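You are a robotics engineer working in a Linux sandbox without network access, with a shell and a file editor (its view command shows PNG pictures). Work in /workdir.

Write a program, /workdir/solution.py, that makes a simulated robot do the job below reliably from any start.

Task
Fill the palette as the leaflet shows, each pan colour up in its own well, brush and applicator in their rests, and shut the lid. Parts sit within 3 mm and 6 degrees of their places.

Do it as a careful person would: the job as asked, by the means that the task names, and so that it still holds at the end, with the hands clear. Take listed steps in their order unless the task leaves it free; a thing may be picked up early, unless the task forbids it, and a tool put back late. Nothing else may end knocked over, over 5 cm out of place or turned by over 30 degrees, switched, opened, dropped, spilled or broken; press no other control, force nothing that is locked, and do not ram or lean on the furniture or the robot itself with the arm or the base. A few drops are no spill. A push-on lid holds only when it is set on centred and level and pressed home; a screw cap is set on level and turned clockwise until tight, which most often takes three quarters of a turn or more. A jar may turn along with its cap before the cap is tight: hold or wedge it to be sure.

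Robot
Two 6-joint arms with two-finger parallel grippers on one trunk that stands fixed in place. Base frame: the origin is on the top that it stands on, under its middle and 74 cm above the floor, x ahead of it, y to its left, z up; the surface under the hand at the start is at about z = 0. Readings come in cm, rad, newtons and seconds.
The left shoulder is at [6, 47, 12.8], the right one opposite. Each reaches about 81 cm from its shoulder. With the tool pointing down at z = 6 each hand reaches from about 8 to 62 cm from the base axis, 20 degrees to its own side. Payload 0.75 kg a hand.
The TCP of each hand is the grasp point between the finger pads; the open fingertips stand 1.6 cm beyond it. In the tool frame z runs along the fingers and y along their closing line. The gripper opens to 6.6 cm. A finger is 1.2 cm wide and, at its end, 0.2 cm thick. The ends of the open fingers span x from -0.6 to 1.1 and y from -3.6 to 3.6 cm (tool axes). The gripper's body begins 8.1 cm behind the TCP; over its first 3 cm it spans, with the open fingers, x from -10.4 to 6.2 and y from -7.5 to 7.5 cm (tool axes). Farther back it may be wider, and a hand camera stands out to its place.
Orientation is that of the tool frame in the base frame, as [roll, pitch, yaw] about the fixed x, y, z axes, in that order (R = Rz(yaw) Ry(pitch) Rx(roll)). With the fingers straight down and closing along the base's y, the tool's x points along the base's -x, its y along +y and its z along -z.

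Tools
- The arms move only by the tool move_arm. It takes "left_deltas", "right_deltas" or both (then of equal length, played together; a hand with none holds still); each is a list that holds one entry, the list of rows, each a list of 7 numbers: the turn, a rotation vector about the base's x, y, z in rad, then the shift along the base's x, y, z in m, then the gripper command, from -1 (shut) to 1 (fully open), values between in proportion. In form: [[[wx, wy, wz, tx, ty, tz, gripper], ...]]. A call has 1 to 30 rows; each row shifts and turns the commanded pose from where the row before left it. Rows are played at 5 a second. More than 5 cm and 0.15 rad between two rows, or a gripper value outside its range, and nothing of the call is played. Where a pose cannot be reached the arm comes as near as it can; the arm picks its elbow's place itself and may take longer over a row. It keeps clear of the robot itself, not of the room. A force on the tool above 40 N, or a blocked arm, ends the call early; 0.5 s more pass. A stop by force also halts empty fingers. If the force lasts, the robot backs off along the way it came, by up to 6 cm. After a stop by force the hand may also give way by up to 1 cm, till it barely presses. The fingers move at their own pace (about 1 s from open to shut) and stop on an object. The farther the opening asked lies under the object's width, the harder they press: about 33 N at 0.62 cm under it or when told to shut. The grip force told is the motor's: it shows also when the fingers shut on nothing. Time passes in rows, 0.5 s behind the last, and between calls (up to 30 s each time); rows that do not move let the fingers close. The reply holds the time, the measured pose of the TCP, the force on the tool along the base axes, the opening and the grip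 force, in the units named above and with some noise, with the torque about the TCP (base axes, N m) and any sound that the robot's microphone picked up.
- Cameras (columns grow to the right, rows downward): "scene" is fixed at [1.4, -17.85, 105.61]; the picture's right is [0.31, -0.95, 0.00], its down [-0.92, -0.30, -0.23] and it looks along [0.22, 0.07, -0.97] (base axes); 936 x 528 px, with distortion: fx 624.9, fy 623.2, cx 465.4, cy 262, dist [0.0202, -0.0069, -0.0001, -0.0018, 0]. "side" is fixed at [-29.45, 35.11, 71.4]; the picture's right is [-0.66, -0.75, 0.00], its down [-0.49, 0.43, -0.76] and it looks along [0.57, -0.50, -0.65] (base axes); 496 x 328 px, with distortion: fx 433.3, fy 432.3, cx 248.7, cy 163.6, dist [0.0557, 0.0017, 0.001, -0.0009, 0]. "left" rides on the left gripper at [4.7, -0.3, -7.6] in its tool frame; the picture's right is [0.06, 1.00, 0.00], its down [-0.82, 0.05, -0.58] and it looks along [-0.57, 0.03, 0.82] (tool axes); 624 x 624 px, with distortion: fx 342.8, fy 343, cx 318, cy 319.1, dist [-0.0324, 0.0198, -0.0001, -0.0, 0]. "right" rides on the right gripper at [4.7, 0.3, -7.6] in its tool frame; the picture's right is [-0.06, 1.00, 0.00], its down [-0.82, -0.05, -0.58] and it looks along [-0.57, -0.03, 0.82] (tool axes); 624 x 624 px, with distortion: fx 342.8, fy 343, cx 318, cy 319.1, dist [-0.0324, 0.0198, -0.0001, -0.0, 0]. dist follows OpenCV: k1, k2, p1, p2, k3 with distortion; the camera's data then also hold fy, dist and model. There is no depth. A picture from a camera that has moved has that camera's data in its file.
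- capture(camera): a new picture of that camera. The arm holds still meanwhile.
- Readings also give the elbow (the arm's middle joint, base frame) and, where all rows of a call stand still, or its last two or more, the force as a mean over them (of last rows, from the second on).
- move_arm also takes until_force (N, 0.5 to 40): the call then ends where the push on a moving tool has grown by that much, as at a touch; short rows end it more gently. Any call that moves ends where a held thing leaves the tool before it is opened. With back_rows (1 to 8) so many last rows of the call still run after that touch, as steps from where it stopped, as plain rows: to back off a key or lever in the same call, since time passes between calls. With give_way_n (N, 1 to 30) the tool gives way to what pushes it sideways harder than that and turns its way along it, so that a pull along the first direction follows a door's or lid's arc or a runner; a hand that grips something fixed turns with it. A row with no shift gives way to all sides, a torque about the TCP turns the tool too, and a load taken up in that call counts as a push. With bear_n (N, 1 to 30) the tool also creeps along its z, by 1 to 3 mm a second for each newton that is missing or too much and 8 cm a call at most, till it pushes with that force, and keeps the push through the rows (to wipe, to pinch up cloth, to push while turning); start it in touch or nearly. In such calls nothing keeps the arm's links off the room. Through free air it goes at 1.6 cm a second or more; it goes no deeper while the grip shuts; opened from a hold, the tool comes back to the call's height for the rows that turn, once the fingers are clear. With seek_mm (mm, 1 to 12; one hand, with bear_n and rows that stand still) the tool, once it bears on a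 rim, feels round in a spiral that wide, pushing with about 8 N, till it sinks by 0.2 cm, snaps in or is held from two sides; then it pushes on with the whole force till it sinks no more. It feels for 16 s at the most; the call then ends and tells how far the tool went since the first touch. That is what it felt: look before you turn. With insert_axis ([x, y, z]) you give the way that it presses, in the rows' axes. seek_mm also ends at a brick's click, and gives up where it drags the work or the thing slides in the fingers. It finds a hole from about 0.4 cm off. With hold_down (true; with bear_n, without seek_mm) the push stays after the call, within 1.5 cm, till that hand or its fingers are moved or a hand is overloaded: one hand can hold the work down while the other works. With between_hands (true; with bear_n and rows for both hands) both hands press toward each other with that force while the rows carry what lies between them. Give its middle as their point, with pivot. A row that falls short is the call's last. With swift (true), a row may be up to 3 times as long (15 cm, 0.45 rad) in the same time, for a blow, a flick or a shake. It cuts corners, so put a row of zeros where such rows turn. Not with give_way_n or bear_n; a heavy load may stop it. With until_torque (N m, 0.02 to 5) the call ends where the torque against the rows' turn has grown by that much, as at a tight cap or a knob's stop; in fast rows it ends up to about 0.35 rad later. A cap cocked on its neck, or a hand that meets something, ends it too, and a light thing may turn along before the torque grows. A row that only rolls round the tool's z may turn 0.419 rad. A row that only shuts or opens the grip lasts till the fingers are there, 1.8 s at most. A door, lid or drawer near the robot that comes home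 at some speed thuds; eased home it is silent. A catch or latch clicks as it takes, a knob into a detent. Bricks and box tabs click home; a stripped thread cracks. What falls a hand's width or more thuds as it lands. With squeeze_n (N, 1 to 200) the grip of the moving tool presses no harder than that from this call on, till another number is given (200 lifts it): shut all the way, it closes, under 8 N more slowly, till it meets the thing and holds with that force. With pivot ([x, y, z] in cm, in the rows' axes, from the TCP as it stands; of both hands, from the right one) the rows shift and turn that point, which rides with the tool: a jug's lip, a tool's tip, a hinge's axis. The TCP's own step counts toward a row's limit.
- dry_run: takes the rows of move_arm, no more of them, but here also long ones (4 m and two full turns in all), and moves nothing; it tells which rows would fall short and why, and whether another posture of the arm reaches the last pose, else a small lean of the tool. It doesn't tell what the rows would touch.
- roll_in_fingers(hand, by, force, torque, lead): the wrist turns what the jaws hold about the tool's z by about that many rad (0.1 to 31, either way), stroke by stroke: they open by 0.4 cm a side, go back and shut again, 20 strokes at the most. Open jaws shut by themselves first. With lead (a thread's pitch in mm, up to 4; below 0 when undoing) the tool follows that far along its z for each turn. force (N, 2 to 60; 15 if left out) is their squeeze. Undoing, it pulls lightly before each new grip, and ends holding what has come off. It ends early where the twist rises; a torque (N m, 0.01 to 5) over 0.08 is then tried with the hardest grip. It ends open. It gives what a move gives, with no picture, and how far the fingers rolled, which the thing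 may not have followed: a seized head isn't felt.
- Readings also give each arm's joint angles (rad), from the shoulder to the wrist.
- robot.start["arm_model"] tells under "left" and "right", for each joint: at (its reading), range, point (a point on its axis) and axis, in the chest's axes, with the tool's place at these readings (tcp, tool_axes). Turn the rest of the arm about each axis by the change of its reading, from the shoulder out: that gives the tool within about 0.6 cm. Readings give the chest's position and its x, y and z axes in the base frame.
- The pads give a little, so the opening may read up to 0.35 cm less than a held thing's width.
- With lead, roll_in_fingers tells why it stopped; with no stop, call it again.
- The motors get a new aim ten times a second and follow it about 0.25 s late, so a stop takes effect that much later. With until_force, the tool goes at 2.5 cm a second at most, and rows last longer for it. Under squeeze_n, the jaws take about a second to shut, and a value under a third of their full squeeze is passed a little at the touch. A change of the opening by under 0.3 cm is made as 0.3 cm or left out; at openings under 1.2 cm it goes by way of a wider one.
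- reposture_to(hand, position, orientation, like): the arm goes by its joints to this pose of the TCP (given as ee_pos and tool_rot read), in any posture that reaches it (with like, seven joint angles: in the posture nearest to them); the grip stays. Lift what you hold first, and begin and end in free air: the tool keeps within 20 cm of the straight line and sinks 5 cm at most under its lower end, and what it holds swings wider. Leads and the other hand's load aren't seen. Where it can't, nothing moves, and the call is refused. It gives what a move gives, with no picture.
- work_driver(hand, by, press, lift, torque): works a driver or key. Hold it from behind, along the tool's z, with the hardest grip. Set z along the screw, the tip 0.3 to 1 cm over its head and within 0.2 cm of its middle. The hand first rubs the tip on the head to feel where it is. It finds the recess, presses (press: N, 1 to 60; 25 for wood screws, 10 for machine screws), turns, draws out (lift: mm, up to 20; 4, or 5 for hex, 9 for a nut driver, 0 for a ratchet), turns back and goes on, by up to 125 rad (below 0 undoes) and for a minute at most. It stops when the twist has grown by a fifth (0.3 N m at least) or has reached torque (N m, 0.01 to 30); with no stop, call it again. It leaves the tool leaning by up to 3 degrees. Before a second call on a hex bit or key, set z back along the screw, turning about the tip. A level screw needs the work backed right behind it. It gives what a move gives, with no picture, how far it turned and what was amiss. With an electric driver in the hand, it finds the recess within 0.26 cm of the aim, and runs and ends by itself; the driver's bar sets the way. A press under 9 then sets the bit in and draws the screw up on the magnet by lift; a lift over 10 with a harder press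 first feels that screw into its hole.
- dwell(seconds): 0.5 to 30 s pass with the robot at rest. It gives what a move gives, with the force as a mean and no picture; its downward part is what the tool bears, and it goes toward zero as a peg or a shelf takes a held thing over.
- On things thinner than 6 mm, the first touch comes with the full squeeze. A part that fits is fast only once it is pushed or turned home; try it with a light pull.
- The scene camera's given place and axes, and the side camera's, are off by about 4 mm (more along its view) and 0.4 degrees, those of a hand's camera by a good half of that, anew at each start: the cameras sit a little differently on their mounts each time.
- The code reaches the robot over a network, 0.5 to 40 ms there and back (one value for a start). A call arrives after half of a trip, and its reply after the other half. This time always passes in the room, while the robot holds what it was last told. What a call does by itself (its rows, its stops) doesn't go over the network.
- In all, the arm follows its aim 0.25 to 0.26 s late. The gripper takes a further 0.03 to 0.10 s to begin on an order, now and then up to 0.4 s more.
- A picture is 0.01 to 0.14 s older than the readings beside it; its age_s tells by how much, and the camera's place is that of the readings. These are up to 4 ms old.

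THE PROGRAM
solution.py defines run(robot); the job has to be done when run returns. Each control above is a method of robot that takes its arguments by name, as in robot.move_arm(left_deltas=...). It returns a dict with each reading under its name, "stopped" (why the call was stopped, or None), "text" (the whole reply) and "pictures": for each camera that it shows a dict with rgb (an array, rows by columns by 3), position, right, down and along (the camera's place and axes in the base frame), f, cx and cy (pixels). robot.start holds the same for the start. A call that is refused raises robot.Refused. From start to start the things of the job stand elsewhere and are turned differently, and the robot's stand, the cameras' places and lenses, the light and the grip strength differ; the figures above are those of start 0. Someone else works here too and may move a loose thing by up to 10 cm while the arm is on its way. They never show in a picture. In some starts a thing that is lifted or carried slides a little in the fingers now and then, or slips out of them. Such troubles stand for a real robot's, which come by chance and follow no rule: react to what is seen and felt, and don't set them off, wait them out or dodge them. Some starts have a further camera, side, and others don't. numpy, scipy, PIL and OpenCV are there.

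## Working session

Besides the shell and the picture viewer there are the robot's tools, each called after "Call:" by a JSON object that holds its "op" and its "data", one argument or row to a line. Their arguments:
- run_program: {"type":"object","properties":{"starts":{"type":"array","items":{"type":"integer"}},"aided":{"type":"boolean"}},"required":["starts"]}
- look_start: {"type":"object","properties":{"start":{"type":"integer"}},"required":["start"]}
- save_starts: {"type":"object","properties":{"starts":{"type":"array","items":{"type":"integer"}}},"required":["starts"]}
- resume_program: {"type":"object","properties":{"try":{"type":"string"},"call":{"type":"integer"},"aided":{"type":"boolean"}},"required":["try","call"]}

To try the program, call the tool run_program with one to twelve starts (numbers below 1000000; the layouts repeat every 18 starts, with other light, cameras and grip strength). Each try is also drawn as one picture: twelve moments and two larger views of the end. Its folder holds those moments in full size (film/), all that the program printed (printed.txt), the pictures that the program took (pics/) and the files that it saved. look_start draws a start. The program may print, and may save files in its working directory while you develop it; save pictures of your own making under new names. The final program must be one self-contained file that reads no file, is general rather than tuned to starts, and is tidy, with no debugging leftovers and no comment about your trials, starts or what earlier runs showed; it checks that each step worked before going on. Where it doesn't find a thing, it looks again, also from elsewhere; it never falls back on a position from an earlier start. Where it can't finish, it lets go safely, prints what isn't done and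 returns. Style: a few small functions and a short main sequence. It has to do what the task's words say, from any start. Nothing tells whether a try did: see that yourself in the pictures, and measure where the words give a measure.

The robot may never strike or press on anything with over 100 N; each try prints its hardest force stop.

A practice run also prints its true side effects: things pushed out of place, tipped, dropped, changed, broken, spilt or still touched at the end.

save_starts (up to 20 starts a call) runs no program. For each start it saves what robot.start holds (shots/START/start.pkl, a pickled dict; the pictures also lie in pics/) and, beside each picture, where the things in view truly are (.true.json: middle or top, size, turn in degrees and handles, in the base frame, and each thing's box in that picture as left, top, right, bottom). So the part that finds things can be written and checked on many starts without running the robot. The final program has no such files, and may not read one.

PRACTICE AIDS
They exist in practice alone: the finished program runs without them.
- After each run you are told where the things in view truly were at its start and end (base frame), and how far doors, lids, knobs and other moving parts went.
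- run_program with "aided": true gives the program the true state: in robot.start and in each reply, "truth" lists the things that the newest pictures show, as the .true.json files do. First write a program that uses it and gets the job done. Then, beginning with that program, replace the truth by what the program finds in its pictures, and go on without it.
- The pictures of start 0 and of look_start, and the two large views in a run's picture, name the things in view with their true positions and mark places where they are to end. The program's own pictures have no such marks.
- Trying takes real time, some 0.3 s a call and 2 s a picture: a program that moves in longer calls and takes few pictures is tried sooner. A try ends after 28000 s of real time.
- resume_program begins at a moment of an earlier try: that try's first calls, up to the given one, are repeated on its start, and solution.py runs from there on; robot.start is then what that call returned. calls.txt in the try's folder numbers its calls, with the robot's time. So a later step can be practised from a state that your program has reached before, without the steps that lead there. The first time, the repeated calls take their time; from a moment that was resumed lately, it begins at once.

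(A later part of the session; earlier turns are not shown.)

Call:
{"op": "run_program", "data": {
  "starts": [93,94,95,96,97,98,99,100,101,102],
  "aided": false
}}

```text
start 93: the program ran to its end; ended at 961 s after 467 calls; force stops 0; side effects: none; picture: runs/035_start93/film.png
truly, at the start (base frame, cm): cream colour palette middle [26.2, -10.1, 1.2], turned 14.0 degrees; square colour pan middle [37.2, -44.5, 1.1], turned -70.0 degrees; square colour pan middle [30.4, 8.6, 1.1], turned -92.0 degrees; square colour pan middle [20.1, -29.2, 0.7], turned 126.0 degrees; square colour pan middle [30.8, 21.0, 1.1], turned -92.0 degrees; square colour pan middle [39.4, 8.2, 1.1], turned -92.0 degrees; square colour pan middle [30.3, -39.5, 1.1], turned 105.0 degrees; square colour pan middle [38.3, -35.9, 1.1], turned -91.0 degrees; square colour pan middle [39.8, 20.6, 1.1], turned -92.0 degrees; square colour pan middle [30.6, 14.8, 1.1], turned -92.0 degrees; square colour pan middle [40.0, -50.7, 1.1], turned -90.0 degrees; round blusher pan middle [31.0, -50.7, 1.1], turned -90.0 degrees; round blusher pan middle [39.6, 14.4, 1.1], turned -92.0 degrees; lip brush middle [24.1, -44.5, 1.4], turned -90.0 degrees; sponge applicator middle [23.7, 15.0, 1.4], turned -92.0 degrees; palette lid middle [23.4, 1.8, 7.7], turned to 118.7 degrees (shut 0.0, open 120.0)
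truly, at the end (base frame, cm): cream colour palette middle [25.7, -9.7, 1.2], turned 15.0 degrees; square colour pan middle [12.9, -8.5, 1.7], turned 105.0 degrees; square colour pan middle [17.3, -7.3, 1.7], turned -165.0 degrees; square colour pan middle [21.8, -6.1, 1.7], turned 15.0 degrees; square colour pan middle [26.2, -4.9, 1.7], turned 105.0 degrees; square colour pan middle [30.7, -3.7, 1.7], turned 105.0 degrees; square colour pan middle [14.2, -13.1, 1.7], turned 15.0 degrees; square colour pan middle [18.6, -11.9, 1.7], turned -165.0 degrees; square colour pan middle [23.0, -10.8, 1.7], turned -75.0 degrees; square colour pan middle [27.4, -9.6, 1.7], turned -75.0 degrees; square colour pan middle [31.9, -8.4, 1.7], turned -75.0 degrees; round blusher pan middle [35.8, -2.2, 1.7], turned 132.0 degrees; round blusher pan middle [37.1, -7.4, 1.7], turned 14.0 degrees; lip brush middle [20.1, -16.4, 2.0], turned -165.0 degrees; sponge applicator middle [33.8, -12.7, 2.0], turned 15.0 degrees; folded pyjama top middle [32.5, 42.2, 3.1], turned -90.0 degrees
truly, parts that move: palette lid turns from 0 (shut) to 120 (open) degrees: 118.7 at the start, -0 to 120 on the way, -0 at the end
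the red was no longer where it had been
the cream was no longer where it had been

start 94: the program ran to its end; ended at 781 s after 403 calls; force stops 0; side effects: none; picture: runs/035_start94/film.png
truly, at the start (base frame, cm): cream colour palette middle [35.1, -15.4, 1.2], turned -97.0 degrees; square colour pan middle [44.1, -42.5, 1.1], turned 82.0 degrees; square colour pan middle [31.1, 9.8, 1.1], turned -90.0 degrees; square colour pan middle [42.4, -35.2, 1.1], turned 95.0 degrees; square colour pan middle [31.2, 22.2, 1.1], turned -90.0 degrees; square colour pan middle [40.1, 9.7, 1.1], turned -90.0 degrees; square colour pan middle [36.1, -38.8, 1.1], turned 38.0 degrees; square colour pan middle [30.6, -37.6, 1.1], turned -90.0 degrees; square colour pan middle [40.2, 22.1, 1.1], turned -90.0 degrees; square colour pan middle [31.2, 16.0, 1.1], turned -90.0 degrees; square colour pan middle [39.6, -50.0, 1.1], turned -90.0 degrees; round blusher pan middle [30.6, -50.0, 1.1], turned -90.0 degrees; round blusher pan middle [40.2, 15.9, 1.1], turned -90.0 degrees; lip brush middle [23.7, -43.8, 1.4], turned -90.0 degrees; sponge applicator middle [24.2, 16.0, 1.4], turned -90.0 degrees; left pan tray middle [33.7, 16.0, 0.9], turned -90.0 degrees
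truly, at the end (base frame, cm): cream colour palette middle [34.0, -15.9, 1.2], turned -98.0 degrees; square colour pan middle [40.1, -4.6, 1.7], turned 82.0 degrees; square colour pan middle [39.4, -9.1, 1.7], turned 172.0 degrees; square colour pan middle [38.8, -13.7, 1.7], turned -8.0 degrees; square colour pan middle [38.2, -18.3, 1.7], turned 82.0 degrees; square colour pan middle [37.6, -22.8, 1.7], turned 172.0 degrees; square colour pan middle [35.3, -3.9, 1.7], turned -8.0 degrees; square colour pan middle [34.7, -8.5, 1.7], turned 82.0 degrees; square colour pan middle [34.0, -13.0, 1.7], turned 82.0 degrees; square colour pan middle [33.5, -17.6, 1.7], turned 172.0 degrees; square colour pan middle [32.9, -22.2, 1.7], turned -8.0 degrees; round blusher pan middle [37.0, -28.1, 1.7], turned 37.0 degrees; round blusher pan middle [31.7, -27.4, 1.7], turned -104.0 degrees; lip brush middle [30.0, -8.2, 2.0], turned -98.0 degrees; sponge applicator middle [28.1, -22.3, 2.1], turned -98.0 degrees; folded pyjama top middle [32.5, 42.2, 3.1], turned -90.0 degrees
truly, parts that move: palette lid turns from 0 (shut) to 120 (open) degrees: 118.4 at the start, -0 to 120 on the way, -0 at the end

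start 95: the program ran to its end; ended at 861 s after 438 calls; force stops 0; side effects: none; picture: runs/035_start95/film.png
truly, at the start (base frame, cm): cream colour palette middle [27.4, -18.5, 1.2], turned 168.0 degrees; square colour pan middle [31.4, -41.0, 1.1], turned -177.0 degrees; square colour pan middle [31.6, 8.0, 1.1], turned -87.0 degrees; square colour pan middle [45.2, -32.1, 0.7], turned -99.0 degrees; square colour pan middle [30.9, 20.4, 1.1], turned -87.0 degrees; square colour pan middle [40.6, 8.6, 1.1], turned -87.0 degrees; square colour pan middle [42.3, -41.4, 1.1], turned -117.0 degrees; square colour pan middle [36.4, -38.5, 1.1], turned -27.0 degrees; square colour pan middle [39.9, 20.9, 1.1], turned -87.0 degrees; square colour pan middle [31.3, 14.2, 1.1], turned -87.0 degrees; square colour pan middle [41.3, -51.4, 1.1], turned -91.0 degrees; round blusher pan middle [32.3, -51.3, 1.1], turned -91.0 degrees; round blusher pan middle [40.3, 14.8, 1.1], turned -87.0 degrees; lip brush middle [25.4, -45.1, 1.4], turned -91.0 degrees; sponge applicator middle [24.3, 13.8, 1.4], turned -87.0 degrees; palette lid middle [24.9, -30.4, 7.7], turned to 118.7 degrees (shut 0.0, open 120.0)
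truly, at the end (base frame, cm): cream colour palette middle [27.4, -18.7, 1.2], turned 168.0 degrees; square colour pan middle [38.2, -25.5, 1.7], turned -12.0 degrees; square colour pan middle [33.7, -24.6, 1.7], turned 78.0 degrees; square colour pan middle [29.3, -23.6, 1.7], turned -12.0 degrees; square colour pan middle [24.7, -22.7, 1.7], turned -102.0 degrees; square colour pan middle [20.2, -21.7, 1.7], turned -12.0 degrees; square colour pan middle [39.2, -20.8, 1.7], turned 78.0 degrees; square colour pan middle [34.7, -19.9, 1.7], turned 78.0 degrees; square colour pan middle [30.2, -18.9, 1.7], turned 78.0 degrees; square colour pan middle [25.8, -18.0, 1.7], turned 168.0 degrees; square colour pan middle [21.3, -17.1, 1.7], turned -102.0 degrees; round blusher pan middle [15.0, -20.8, 1.7], turned 81.0 degrees; round blusher pan middle [16.2, -15.5, 1.7], turned 144.0 degrees; lip brush middle [35.2, -15.2, 2.0], turned 168.0 degrees; sponge applicator middle [21.7, -12.3, 2.0], turned -12.0 degrees; folded pyjama top middle [32.5, 42.2, 3.1], turned -90.0 degrees
truly, parts that move: palette lid turns from 0 (shut) to 120 (open) degrees: 118.7 at the start, -0 to 120 on the way, -0 at the end

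start 96: the program ran to its end; ended at 794 s after 404 calls; force stops 0; side effects: none; picture: runs/035_start96/film.png
truly, at the start (base frame, cm): cream colour palette middle [25.4, -10.9, 1.2], turned -2.0 degrees; square colour pan middle [28.7, -44.3, 1.1], turned 60.0 degrees; square colour pan middle [31.0, 8.3, 1.1], turned -90.0 degrees; square colour pan middle [40.2, -38.9, 1.1], turned -93.0 degrees; square colour pan middle [31.0, 20.7, 1.1], turned -90.0 degrees; square colour pan middle [40.0, 8.3, 1.1], turned -90.0 degrees; square colour pan middle [20.5, -28.7, 0.7], turned 71.0 degrees; square colour pan middle [39.0, -44.8, 1.1], turned 33.0 degrees; square colour pan middle [40.0, 20.7, 1.1], turned -90.0 degrees; square colour pan middle [31.0, 14.5, 1.1], turned -90.0 degrees; square colour pan middle [39.6, -51.3, 1.1], turned -93.0 degrees; round blusher pan middle [30.6, -50.9, 1.1], turned -93.0 degrees; round blusher pan middle [40.0, 14.5, 1.1], turned -90.0 degrees; lip brush middle [24.0, -44.3, 1.4], turned -93.0 degrees; sponge applicator middle [24.1, 14.5, 1.4], turned -90.0 degrees; palette lid middle [25.9, 1.4, 7.7], turned to 118.7 degrees (shut 0.0, open 120.0)
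truly, at the end (base frame, cm): cream colour palette middle [25.3, -10.5, 1.2], turned -2.0 degrees; square colour pan middle [13.5, -5.7, 1.7], turned -92.0 degrees; square colour pan middle [18.1, -5.8, 1.7], turned 88.0 degrees; square colour pan middle [22.7, -6.0, 1.7], turned 88.0 degrees; square colour pan middle [27.3, -6.1, 1.7], turned 88.0 degrees; square colour pan middle [31.9, -6.2, 1.7], turned 178.0 degrees; square colour pan middle [13.3, -10.5, 1.7], turned -2.0 degrees; square colour pan middle [17.9, -10.6, 1.7], turned 88.0 degrees; square colour pan middle [22.5, -10.8, 1.7], turned 88.0 degrees; square colour pan middle [27.1, -10.9, 1.7], turned -93.0 degrees; square colour pan middle [31.7, -11.1, 1.7], turned 88.0 degrees; round blusher pan middle [37.1, -6.3, 1.7], turned 82.0 degrees; round blusher pan middle [37.0, -11.6, 1.7], turned -110.0 degrees; lip brush middle [18.0, -15.3, 2.0], turned 178.0 degrees; sponge applicator middle [32.2, -15.8, 2.0], turned -2.0 degrees; folded pyjama top middle [32.5, 42.2, 3.1], turned -90.0 degrees
truly, parts that move: palette lid turns from 0 (shut) to 120 (open) degrees: 118.7 at the start, -0 to 120 on the way, -0 at the end

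start 97: the program ran to its end; ended at 844 s after 446 calls; force stops 0; side effects: none; picture: runs/035_start97/film.png
truly, at the start (base frame, cm): cream colour palette middle [31.4, -17.8, 1.2], turned 1.0 degrees; square colour pan middle [33.6, -44.1, 1.1], turned 24.0 degrees; square colour pan middle [29.4, 7.9, 1.1], turned -90.0 degrees; square colour pan middle [38.2, -37.8, 1.1], turned -35.0 degrees; square colour pan middle [29.4, 20.3, 1.1], turned -90.0 degrees; square colour pan middle [38.4, 8.0, 1.1], turned -90.0 degrees; square colour pan middle [44.6, -37.6, 1.1], turned 90.0 degrees; square colour pan middle [29.3, -37.6, 1.1], turned 10.0 degrees; square colour pan middle [38.4, 20.4, 1.1], turned -90.0 degrees; square colour pan middle [29.4, 14.1, 1.1], turned -90.0 degrees; square colour pan middle [40.0, -50.7, 1.1], turned -90.0 degrees; round blusher pan middle [31.0, -50.7, 1.1], turned -90.0 degrees; round blusher pan middle [38.4, 14.2, 1.1], turned -90.0 degrees; lip brush middle [24.1, -44.5, 1.4], turned -90.0 degrees; sponge applicator middle [22.5, 14.1, 1.4], turned -90.0 degrees; palette lid middle [31.1, -5.6, 7.7], turned to 118.7 degrees (shut 0.0, open 120.0)
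truly, at the end (base frame, cm): cream colour palette middle [30.9, -17.8, 1.2], turned 1.0 degrees; square colour pan middle [18.8, -13.7, 1.7], turned -179.0 degrees; square colour pan middle [23.4, -13.5, 1.7], turned 1.0 degrees; square colour pan middle [28.0, -13.4, 1.7], turned 92.0 degrees; square colour pan middle [32.6, -13.3, 1.7], turned -179.0 degrees; square colour pan middle [37.2, -13.2, 1.7], turned -179.0 degrees; square colour pan middle [18.9, -18.5, 1.7], turned -179.0 degrees; square colour pan middle [23.5, -18.3, 1.7], turned -179.0 degrees; square colour pan middle [28.1, -18.2, 1.7], turned -89.0 degrees; square colour pan middle [32.7, -18.0, 1.7], turned -89.0 degrees; square colour pan middle [37.3, -17.9, 1.7], turned 92.0 degrees; round blusher pan middle [42.4, -12.9, 1.7], turned 157.0 degrees; round blusher pan middle [42.6, -18.2, 1.7], turned 144.0 degrees; lip brush middle [24.0, -23.0, 2.0], turned -179.0 degrees; sponge applicator middle [37.9, -22.6, 2.0], turned -178.0 degrees; folded pyjama top middle [32.5, 42.2, 3.1], turned -90.0 degrees
truly, parts that move: palette lid turns from 0 (shut) to 120 (open) degrees: 118.7 at the start, -0 to 120 on the way, -0 at the end
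the fingers missed the gold
the pink was no longer where it had been

start 98: the program ran to its end; ended at 890 s after 469 calls; force stops 0; side effects: none; picture: runs/035_start98/film.png
truly, at the start (base frame, cm): cream colour palette middle [29.6, -14.3, 1.2], turned 7.0 degrees; square colour pan middle [35.5, -37.7, 1.1], turned 87.0 degrees; square colour pan middle [30.4, 10.0, 1.1], turned -89.0 degrees; square colour pan middle [43.7, -39.2, 1.1], turned -115.0 degrees; square colour pan middle [30.2, 22.4, 1.1], turned -89.0 degrees; square colour pan middle [39.4, 10.1, 1.1], turned -89.0 degrees; square colour pan middle [36.8, -45.2, 1.1], turned -18.0 degrees; square colour pan middle [31.0, -38.3, 1.1], turned -90.0 degrees; square colour pan middle [39.2, 22.5, 1.1], turned -89.0 degrees; square colour pan middle [30.3, 16.2, 1.1], turned -89.0 degrees; square colour pan middle [40.0, -50.7, 1.1], turned -90.0 degrees; round blusher pan middle [31.0, -50.7, 1.1], turned -90.0 degrees; round blusher pan middle [39.3, 16.3, 1.1], turned -89.0 degrees; lip brush middle [24.1, -44.5, 1.4], turned -90.0 degrees; sponge applicator middle [23.3, 16.1, 1.4], turned -89.0 degrees; palette lid middle [28.1, -2.2, 7.7], turned to 118.7 degrees (shut 0.0, open 120.0)
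truly, at the end (base frame, cm): cream colour palette middle [29.4, -14.3, 1.2], turned 7.0 degrees; square colour pan middle [16.9, -11.3, 1.7], turned -173.0 degrees; square colour pan middle [21.5, -10.8, 1.7], turned -173.0 degrees; square colour pan middle [26.1, -10.2, 1.7], turned 7.0 degrees; square colour pan middle [30.6, -9.7, 1.7], turned 97.0 degrees; square colour pan middle [35.2, -9.1, 1.7], turned -83.0 degrees; square colour pan middle [17.5, -16.1, 1.7], turned -83.0 degrees; square colour pan middle [22.1, -15.5, 1.7], turned -83.0 degrees; square colour pan middle [26.7, -14.9, 1.7], turned 97.0 degrees; square colour pan middle [31.2, -14.4, 1.7], turned -83.0 degrees; square colour pan middle [35.8, -13.8, 1.7], turned 7.0 degrees; round blusher pan middle [40.5, -8.4, 1.7], turned 115.0 degrees; round blusher pan middle [41.1, -13.6, 1.7], turned 127.0 degrees; lip brush middle [23.2, -20.1, 2.1], turned -173.0 degrees; sponge applicator middle [36.8, -18.4, 2.0], turned -173.0 degrees; folded pyjama top middle [32.5, 42.2, 3.1], turned -90.0 degrees
truly, parts that move: palette lid turns from 0 (shut) to 120 (open) degrees: 118.7 at the start, -0 to 120 on the way, -0 at the end

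start 99: the program ran to its end; ended at 716 s after 398 calls; force stops 0; side effects: none; picture: runs/035_start99/film.png
truly, at the start (base frame, cm): cream colour palette middle [36.2, -15.4, 1.2], turned 91.0 degrees; square colour pan middle [29.9, -44.6, 1.1], turned -173.0 degrees; square colour pan middle [30.4, 8.6, 1.1], turned -90.0 degrees; square colour pan middle [42.5, -38.0, 1.1], turned -38.0 degrees; square colour pan middle [30.4, 21.0, 1.1], turned -90.0 degrees; square colour pan middle [39.4, 8.6, 1.1], turned -90.0 degrees; square colour pan middle [40.1, -44.9, 1.1], turned -91.0 degrees; square colour pan middle [28.8, -38.5, 1.1], turned -56.0 degrees; square colour pan middle [39.4, 21.0, 1.1], turned -90.0 degrees; square colour pan middle [30.4, 14.8, 1.1], turned -90.0 degrees; square colour pan middle [40.0, -51.1, 1.1], turned -91.0 degrees; round blusher pan middle [31.0, -51.0, 1.1], turned -91.0 degrees; round blusher pan middle [39.4, 14.8, 1.1], turned -90.0 degrees; lip brush middle [24.2, -44.8, 1.4], turned -91.0 degrees; sponge applicator middle [23.5, 14.8, 1.4], turned -90.0 degrees; palette lid middle [23.9, -15.6, 7.7], turned to 118.7 degrees (shut 0.0, open 120.0)
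truly, at the end (base frame, cm): cream colour palette middle [35.7, -15.4, 1.2], turned 90.0 degrees; square colour pan middle [31.3, -27.4, 1.7], turned -180.0 degrees; square colour pan middle [31.3, -22.8, 1.7], turned 0.0 degrees; square colour pan middle [31.3, -18.2, 1.7], turned 90.0 degrees; square colour pan middle [31.3, -13.6, 1.7], turned -180.0 degrees; square colour pan middle [31.2, -9.0, 1.7], turned 0.0 degrees; square colour pan middle [36.1, -27.4, 1.7], turned -90.0 degrees; square colour pan middle [36.1, -22.8, 1.7], turned 0.0 degrees; square colour pan middle [36.1, -18.1, 1.7], turned -180.0 degrees; square colour pan middle [36.1, -13.5, 1.7], turned 0.0 degrees; square colour pan middle [36.0, -9.0, 1.7], turned 0.0 degrees; round blusher pan middle [31.1, -3.7, 1.7], turned 178.0 degrees; round blusher pan middle [36.4, -3.7, 1.7], turned 164.0 degrees; lip brush middle [40.7, -22.3, 2.0], turned 91.0 degrees; sponge applicator middle [40.7, -8.5, 2.0], turned -90.0 degrees; folded pyjama top middle [32.5, 42.2, 3.1], turned -90.0 degrees
truly, parts that move: palette lid turns from 0 (shut) to 120 (open) degrees: 118.7 at the start, -0 to 120 on the way, -0 at the end

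start 100: the program ran to its end; ended at 771 s after 398 calls; force stops 0; side effects: none; picture: runs/035_start100/film.png
truly, at the start (base frame, cm): cream colour palette middle [31.7, -14.0, 1.2], turned -88.0 degrees; square colour pan middle [30.1, -36.6, 1.1], turned -165.0 degrees; square colour pan middle [30.1, 8.4, 1.1], turned -89.0 degrees; square colour pan middle [40.3, -42.5, 1.1], turned -132.0 degrees; square colour pan middle [29.9, 20.8, 1.1], turned -89.0 degrees; square colour pan middle [39.1, 8.6, 1.1], turned -89.0 degrees; square colour pan middle [20.6, -30.0, 0.7], turned 176.0 degrees; square colour pan middle [38.9, -36.9, 1.1], turned 48.0 degrees; square colour pan middle [38.9, 21.0, 1.1], turned -89.0 degrees; square colour pan middle [30.0, 14.6, 1.1], turned -89.0 degrees; square colour pan middle [40.0, -50.7, 1.1], turned -90.0 degrees; round blusher pan middle [31.0, -50.7, 1.1], turned -90.0 degrees; round blusher pan middle [39.0, 14.8, 1.1], turned -89.0 degrees; lip brush middle [24.1, -44.5, 1.4], turned -90.0 degrees; sponge applicator middle [23.0, 14.5, 1.4], turned -89.0 degrees; palette lid middle [43.9, -13.5, 7.7], turned to 118.4 degrees (shut 0.0, open 120.0)
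truly, at the end (base frame, cm): cream colour palette middle [31.1, -14.0, 1.2], turned -88.0 degrees; square colour pan middle [35.3, -1.9, 1.7], turned -88.0 degrees; square colour pan middle [35.4, -6.5, 1.7], turned -178.0 degrees; square colour pan middle [35.6, -11.1, 1.7], turned -88.0 degrees; square colour pan middle [35.7, -15.7, 1.7], turned 92.0 degrees; square colour pan middle [35.8, -20.3, 1.7], turned -178.0 degrees; square colour pan middle [30.5, -2.0, 1.7], turned -88.0 degrees; square colour pan middle [30.6, -6.6, 1.7], turned 2.0 degrees; square colour pan middle [30.7, -11.2, 1.7], turned -178.0 degrees; square colour pan middle [30.9, -15.8, 1.7], turned -178.0 degrees; square colour pan middle [31.0, -20.4, 1.7], turned 2.0 degrees; round blusher pan middle [36.0, -25.6, 1.7], turned 28.0 degrees; round blusher pan middle [30.7, -25.8, 1.7], turned -133.0 degrees; lip brush middle [25.9, -7.0, 2.0], turned -89.0 degrees; sponge applicator middle [26.3, -21.1, 2.0], turned 92.0 degrees; folded pyjama top middle [32.5, 42.2, 3.1], turned -90.0 degrees
truly, parts that move: palette lid turns from 0 (shut) to 120 (open) degrees: 118.4 at the start, -0 to 120 on the way, -0 at the end
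the blue was no longer where it had been
the brush was no longer where it had been

start 101: the program ran to its end; ended at 741 s after 377 calls; force stops 0; side effects: none; picture: runs/035_start101/film.png
truly, at the start (base frame, cm): cream colour palette middle [25.7, -7.0, 1.2], turned 168.0 degrees; square colour pan middle [34.0, -34.1, 1.1], turned -15.0 degrees; square colour pan middle [31.5, 14.3, 1.1], turned -88.0 degrees; square colour pan middle [41.9, -23.9, 0.7], turned 163.0 degrees; square colour pan middle [31.0, 26.7, 1.1], turned -88.0 degrees; square colour pan middle [40.4, 14.7, 1.1], turned -88.0 degrees; square colour pan middle [44.0, -33.0, 1.1], turned 133.0 degrees; square colour pan middle [28.4, -32.4, 1.1], turned 47.0 degrees; square colour pan middle [40.0, 27.1, 1.1], turned -88.0 degrees; square colour pan middle [31.2, 20.5, 1.1], turned -88.0 degrees; square colour pan middle [40.0, -45.7, 1.1], turned -90.0 degrees; round blusher pan middle [31.0, -45.7, 1.1], turned -90.0 degrees; round blusher pan middle [40.2, 20.9, 1.1], turned -88.0 degrees; lip brush middle [24.1, -39.5, 1.4], turned -90.0 degrees; sponge applicator middle [24.3, 20.2, 1.4], turned -88.0 degrees; palette lid middle [23.1, -19.0, 7.7], turned to 118.7 degrees (shut 0.0, open 120.0)
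truly, at the end (base frame, cm): cream colour palette middle [25.6, -7.1, 1.2], turned 168.0 degrees; square colour pan middle [36.5, -13.9, 1.7], turned 169.0 degrees; square colour pan middle [32.0, -13.0, 1.7], turned 79.0 degrees; square colour pan middle [27.5, -12.0, 1.7], turned -11.0 degrees; square colour pan middle [23.0, -11.1, 1.7], turned -12.0 degrees; square colour pan middle [18.5, -10.2, 1.7], turned 169.0 degrees; square colour pan middle [37.5, -9.2, 1.7], turned -101.0 degrees; square colour pan middle [33.0, -8.3, 1.7], turned -101.0 degrees; square colour pan middle [28.5, -7.4, 1.7], turned 78.0 degrees; square colour pan middle [24.0, -6.4, 1.7], turned -12.0 degrees; square colour pan middle [19.5, -5.5, 1.7], turned 169.0 degrees; round blusher pan middle [13.3, -9.3, 1.7], turned -123.0 degrees; round blusher pan middle [14.3, -4.0, 1.7], turned 113.0 degrees; lip brush middle [33.6, -3.6, 2.0], turned 169.0 degrees; sponge applicator middle [19.8, -0.8, 2.0], turned -11.0 degrees; folded pyjama top middle [32.5, 47.2, 3.1], turned -90.0 degrees
truly, parts that move: palette lid turns from 0 (shut) to 120 (open) degrees: 118.7 at the start, -0 to 120 on the way, -0 at the end

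start 102: the program ran to its end; ended at 820 s after 425 calls; force stops 0; side effects: none; picture: runs/035_start102/film.png
truly, at the start (base frame, cm): cream colour palette middle [35.1, -14.6, 1.2], turned -86.0 degrees; square colour pan middle [19.9, -28.3, 0.7], turned 0.0 degrees; square colour pan middle [29.9, 9.5, 1.1], turned -98.0 degrees; square colour pan middle [40.0, -38.3, 1.1], turned -90.0 degrees; square colour pan middle [31.7, 21.8, 1.1], turned -98.0 degrees; square colour pan middle [38.8, 8.2, 1.1], turned -98.0 degrees; square colour pan middle [36.4, -44.9, 1.1], turned -79.0 degrees; square colour pan middle [28.3, -37.4, 1.1], turned 98.0 degrees; square colour pan middle [40.6, 20.5, 1.1], turned -98.0 degrees; square colour pan middle [30.8, 15.7, 1.1], turned -98.0 degrees; square colour pan middle [40.0, -50.7, 1.1], turned -90.0 degrees; round blusher pan middle [31.0, -50.7, 1.1], turned -90.0 degrees; round blusher pan middle [39.7, 14.4, 1.1], turned -98.0 degrees; lip brush middle [24.1, -44.5, 1.4], turned -90.0 degrees; sponge applicator middle [24.0, 16.7, 1.4], turned -98.0 degrees; right pan tray middle [33.5, -44.5, 0.9], turned -90.0 degrees
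truly, at the end (base frame, cm): cream colour palette middle [34.8, -14.3, 1.2], turned -87.0 degrees; square colour pan middle [38.7, -2.1, 1.7], turned 93.0 degrees; square colour pan middle [38.9, -6.7, 1.7], turned -177.0 degrees; square colour pan middle [39.1, -11.3, 1.7], turned 3.0 degrees; square colour pan middle [39.3, -15.9, 1.7], turned 3.0 degrees; square colour pan middle [39.6, -20.5, 1.7], turned -87.0 degrees; square colour pan middle [33.9, -2.3, 1.7], turned 93.0 degrees; square colour pan middle [34.1, -6.9, 1.7], turned -177.0 degrees; square colour pan middle [34.3, -11.5, 1.7], turned 93.0 degrees; square colour pan middle [34.5, -16.1, 1.7], turned -177.0 degrees; square colour pan middle [34.8, -20.7, 1.7], turned 3.0 degrees; round blusher pan middle [39.9, -25.8, 1.7], turned 31.0 degrees; round blusher pan middle [34.6, -26.0, 1.7], turned -129.0 degrees; lip brush middle [29.4, -7.5, 2.0], turned -87.0 degrees; sponge applicator middle [30.1, -21.4, 2.0], turned -87.0 degrees; folded pyjama top middle [32.5, 42.2, 3.1], turned -90.0 degrees
truly, parts that move: palette lid turns from 0 (shut) to 120 (open) degrees: 118.4 at the start, -0 to 120 on the way, -0 at the end
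```

```bash
cd /workdir && ls runs/035_start93 runs/035_start93/film && ls runs/035_start93/pics | tail -12 && tail -25 runs/035_start93/calls.txt | cut -c1-160; cmp solution.py runs/035_start93/solution.py && echo same
```

```text
runs/035_start93:
calls.txt
film
film.png
pics
printed.txt
solution.py

runs/035_start93/film:
00_0s.png
01_48s.png
02_85s.png
03_134s.png
04_194s.png
05_241s.png
06_334s.png
07_419s.png
08_583s.png
09_792s.png
10_884s.png
11_961s.png
497_right.json
497_right.png
499_right.json
499_right.png
501_right.json
501_right.png
503_right.json
503_right.png
505_right.json
505_right.png
515_scene.json
515_scene.png
443 895.6 s capture
444 897.6 s move_arm
445 899.3 s move_arm
446 899.4 s capture
447 904.3 s move_arm
448 904.3 s capture
449 908.3 s move_arm
450 908.3 s capture
451 911.6 s move_arm
452 911.6 s capture
453 918.7 s move_arm
454 918.7 s capture
455 923.1 s move_arm
456 923.1 s capture
457 929.6 s move_arm
458 929.6 s capture
459 937.9 s move_arm
460 941.6 s move_arm
461 943.5 s move_arm
462 948.2 s move_arm
463 950.5 s move_arm
464 954.6 s move_arm
465 956.8 s move_arm
466 961.4 s move_arm
467 961.4 s capture
same
```

```bash
cd /workdir && cat > /tmp/mont.py <<'EOF'
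import sys,glob,cv2,numpy as np
tiles=[]
for r in sys.argv[1:]:
    fs=sorted(f for f in glob.glob(f'/workdir/runs/{r}/pics/*.png') if 'scene' not in f)[-9:]
    def sat(f):
        im=cv2.imread(f); h=cv2.cvtColor(im,cv2.COLOR_BGR2HSV)[:400]
        hist=np.bincount((h[...,0][(h[...,1]>130)&(h[...,2]>60)]//15).ravel(),minlength=12)
        return np.log1p(np.minimum(hist,900)).sum()
    f=max(fs,key=sat); im=cv2.imread(f)[:430]
    im=cv2.resize(im,None,fx=0.72,fy=0.72,interpolation=cv2.INTER_AREA)
    cv2.putText(im,r,(5,18),0,0.6,(0,255,255),2); tiles.append(im)
while len(tiles)%4: tiles.append(tiles[0]*0)
cv2.imwrite('/tmp/m0.png',np.vstack([np.hstack(tiles[i:i+4]) for i in range(0,len(tiles),4)]))
EOF
python /tmp/mont.py $(for s in 93 94 95 96 97 98 99 100 101 102; do echo 035_start$s; done)
cat > /tmp/meas.py <<'EOF'
import numpy as np
D={
93:((25.7,-9.7,15),[(12.9,-8.5,105),(17.3,-7.3,-165),(21.8,-6.1,15),(26.2,-4.9,105),(30.7,-3.7,105),(14.2,-13.1,15),(18.6,-11.9,-165),(23.0,-10.8,-75),(27.4,-9.6,-75),(31.9,-8.4,-75),(35.8,-2.2,0),(37.1,-7.4,0),(20.1,-16.4,-165),(33.8,-12.7,15)]),
94:((34.0,-15.9,-98),[(40.1,-4.6,82),(39.4,-9.1,172),(38.8,-13.7,-8),(38.2,-18.3,82),(37.6,-22.8,172),(35.3,-3.9,-8),(34.7,-8.5,82),(34.0,-13.0,82),(33.5,-17.6,172),(32.9,-22.2,-8),(37.0,-28.1,0),(31.7,-27.4,0),(30.0,-8.2,-98),(28.1,-22.3,-98)]),
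95:((27.4,-18.7,168),[(38.2,-25.5,-12),(33.7,-24.6,78),(29.3,-23.6,-12),(24.7,-22.7,-102),(20.2,-21.7,-12),(39.2,-20.8,78),(34.7,-19.9,78),(30.2,-18.9,78),(25.8,-18.0,168),(21.3,-17.1,-102),(15.0,-20.8,0),(16.2,-15.5,0),(35.2,-15.2,168),(21.7,-12.3,-12)]),
96:((25.3,-10.5,-2),[(13.5,-5.7,-92),(18.1,-5.8,88),(22.7,-6.0,88),(27.3,-6.1,88),(31.9,-6.2,178),(13.3,-10.5,-2),(17.9,-10.6,88),(22.5,-10.8,88),(27.1,-10.9,-93),(31.7,-11.1,88),(37.1,-6.3,0),(37.0,-11.6,0),(18.0,-15.3,178),(32.2,-15.8,-2)]),
97:((30.9,-17.8,1),[(18.8,-13.7,-179),(23.4,-13.5,1),(28.0,-13.4,92),(32.6,-13.3,-179),(37.2,-13.2,-179),(18.9,-18.5,-179),(23.5,-18.3,-179),(28.1,-18.2,-89),(32.7,-18.0,-89),(37.3,-17.9,92),(42.4,-12.9,0),(42.6,-18.2,0),(24.0,-23.0,-179),(37.9,-22.6,-178)]),
98:((29.4,-14.3,7),[(16.9,-11.3,-173),(21.5,-10.8,-173),(26.1,-10.2,7),(30.6,-9.7,97),(35.2,-9.1,-83),(17.5,-16.1,-83),(22.1,-15.5,-83),(26.7,-14.9,97),(31.2,-14.4,-83),(35.8,-13.8,7),(40.5,-8.4,0),(41.1,-13.6,0),(23.2,-20.1,-173),(36.8,-18.4,-173)]),
99:((35.7,-15.4,90),[(31.3,-27.4,-180),(31.3,-22.8,0),(31.3,-18.2,90),(31.3,-13.6,-180),(31.2,-9.0,0),(36.1,-27.4,-90),(36.1,-22.8,0),(36.1,-18.1,-180),(36.1,-13.5,0),(36.0,-9.0,0),(31.1,-3.7,0),(36.4,-3.7,0),(40.7,-22.3,91),(40.7,-8.5,-90)]),
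100:((31.1,-14.0,-88),[(35.3,-1.9,-88),(35.4,-6.5,-178),(35.6,-11.1,-88),(35.7,-15.7,92),(35.8,-20.3,-178),(30.5,-2.0,-88),(30.6,-6.6,2),(30.7,-11.2,-178),(30.9,-15.8,-178),(31.0,-20.4,2),(36.0,-25.6,0),(30.7,-25.8,0),(25.9,-7.0,-89),(26.3,-21.1,92)]),
101:((25.6,-7.1,168),[(36.5,-13.9,169),(32.0,-13.0,79),(27.5,-12.0,-11),(23.0,-11.1,-12),(18.5,-10.2,169),(37.5,-9.2,-101),(33.0,-8.3,-101),(28.5,-7.4,78),(24.0,-6.4,-12),(19.5,-5.5,169),(13.3,-9.3,0),(14.3,-4.0,0),(33.6,-3.6,169),(19.8,-0.8,-11)]),
102:((34.8,-14.3,-87),[(38.7,-2.1,93),(38.9,-6.7,-177),(39.1,-11.3,3),(39.3,-15.9,3),(39.6,-20.5,-87),(33.9,-2.3,93),(34.1,-6.9,-177),(34.3,-11.5,93),(34.5,-16.1,-177),(34.8,-20.7,3),(39.9,-25.8,0),(34.6,-26.0,0),(29.4,-7.5,-87),(30.1,-21.4,-87)]),
}
W=np.array([(4.6*c-12,y) for y in (4.4,-0.35) for c in range(5)]+[(11.7,4.55),(11.7,-0.7),(-7.05,-5.03),(6.95,-5.03)])@[1,1j]
for s,((x,y,a),P) in D.items():
    P=np.array(P); p=P[:,0]+1j*P[:,1]
    w=W[:12]-W[:12].mean(); rot=np.vdot(w,p[:12]-p[:12].mean()); rot/=abs(rot)
    loc=(p-(x+1j*y))/rot; e=loc-W
    ang=np.degrees(np.angle(rot)); da=(P[:,2]-ang+45)%90-45
    print(s,'yaw %.1f'%ang,'pans max %.2f'%np.abs(e[:12]).max(),'sticks',np.round(e[12:],2),'turn max %.1f'%np.abs(np.r_[da[:10],da[12:]]).max())
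EOF
python /tmp/meas.py
```

```text
93 yaw 14.9 pans max 0.14 sticks [-0.09-0.j    0.11+0.05j] turn max 0.1
94 yaw -97.8 pans max 0.12 sticks [-0.04+0.03j  0.19+0.05j] turn max 0.2
95 yaw 168.0 pans max 0.13 sticks [ 0.15-0.01j -0.04-0.05j] turn max 0.0
96 yaw -1.8 pans max 0.12 sticks [-0.09-0.j    0.12-0.05j] turn max 1.2
97 yaw 1.5 pans max 0.10 sticks [ 0.01+0.02j -0.08+0.04j] turn max 0.5
98 yaw 6.9 pans max 0.09 sticks [ 0.2 +0.01j -0.09+0.08j] turn max 0.1
99 yaw 90.2 pans max 0.11 sticks [ 0.13+0.05j -0.07+0.01j] turn max 0.8
100 yaw -88.6 pans max 0.17 sticks [-0.08+0.j    0.03+0.06j] turn max 0.6
101 yaw 168.3 pans max 0.14 sticks [-0.07-0.02j  0.01+0.04j] turn max 0.7
102 yaw -87.4 pans max 0.11 sticks [ 0.01-0.06j -0.07+0.01j] turn max 0.4
```

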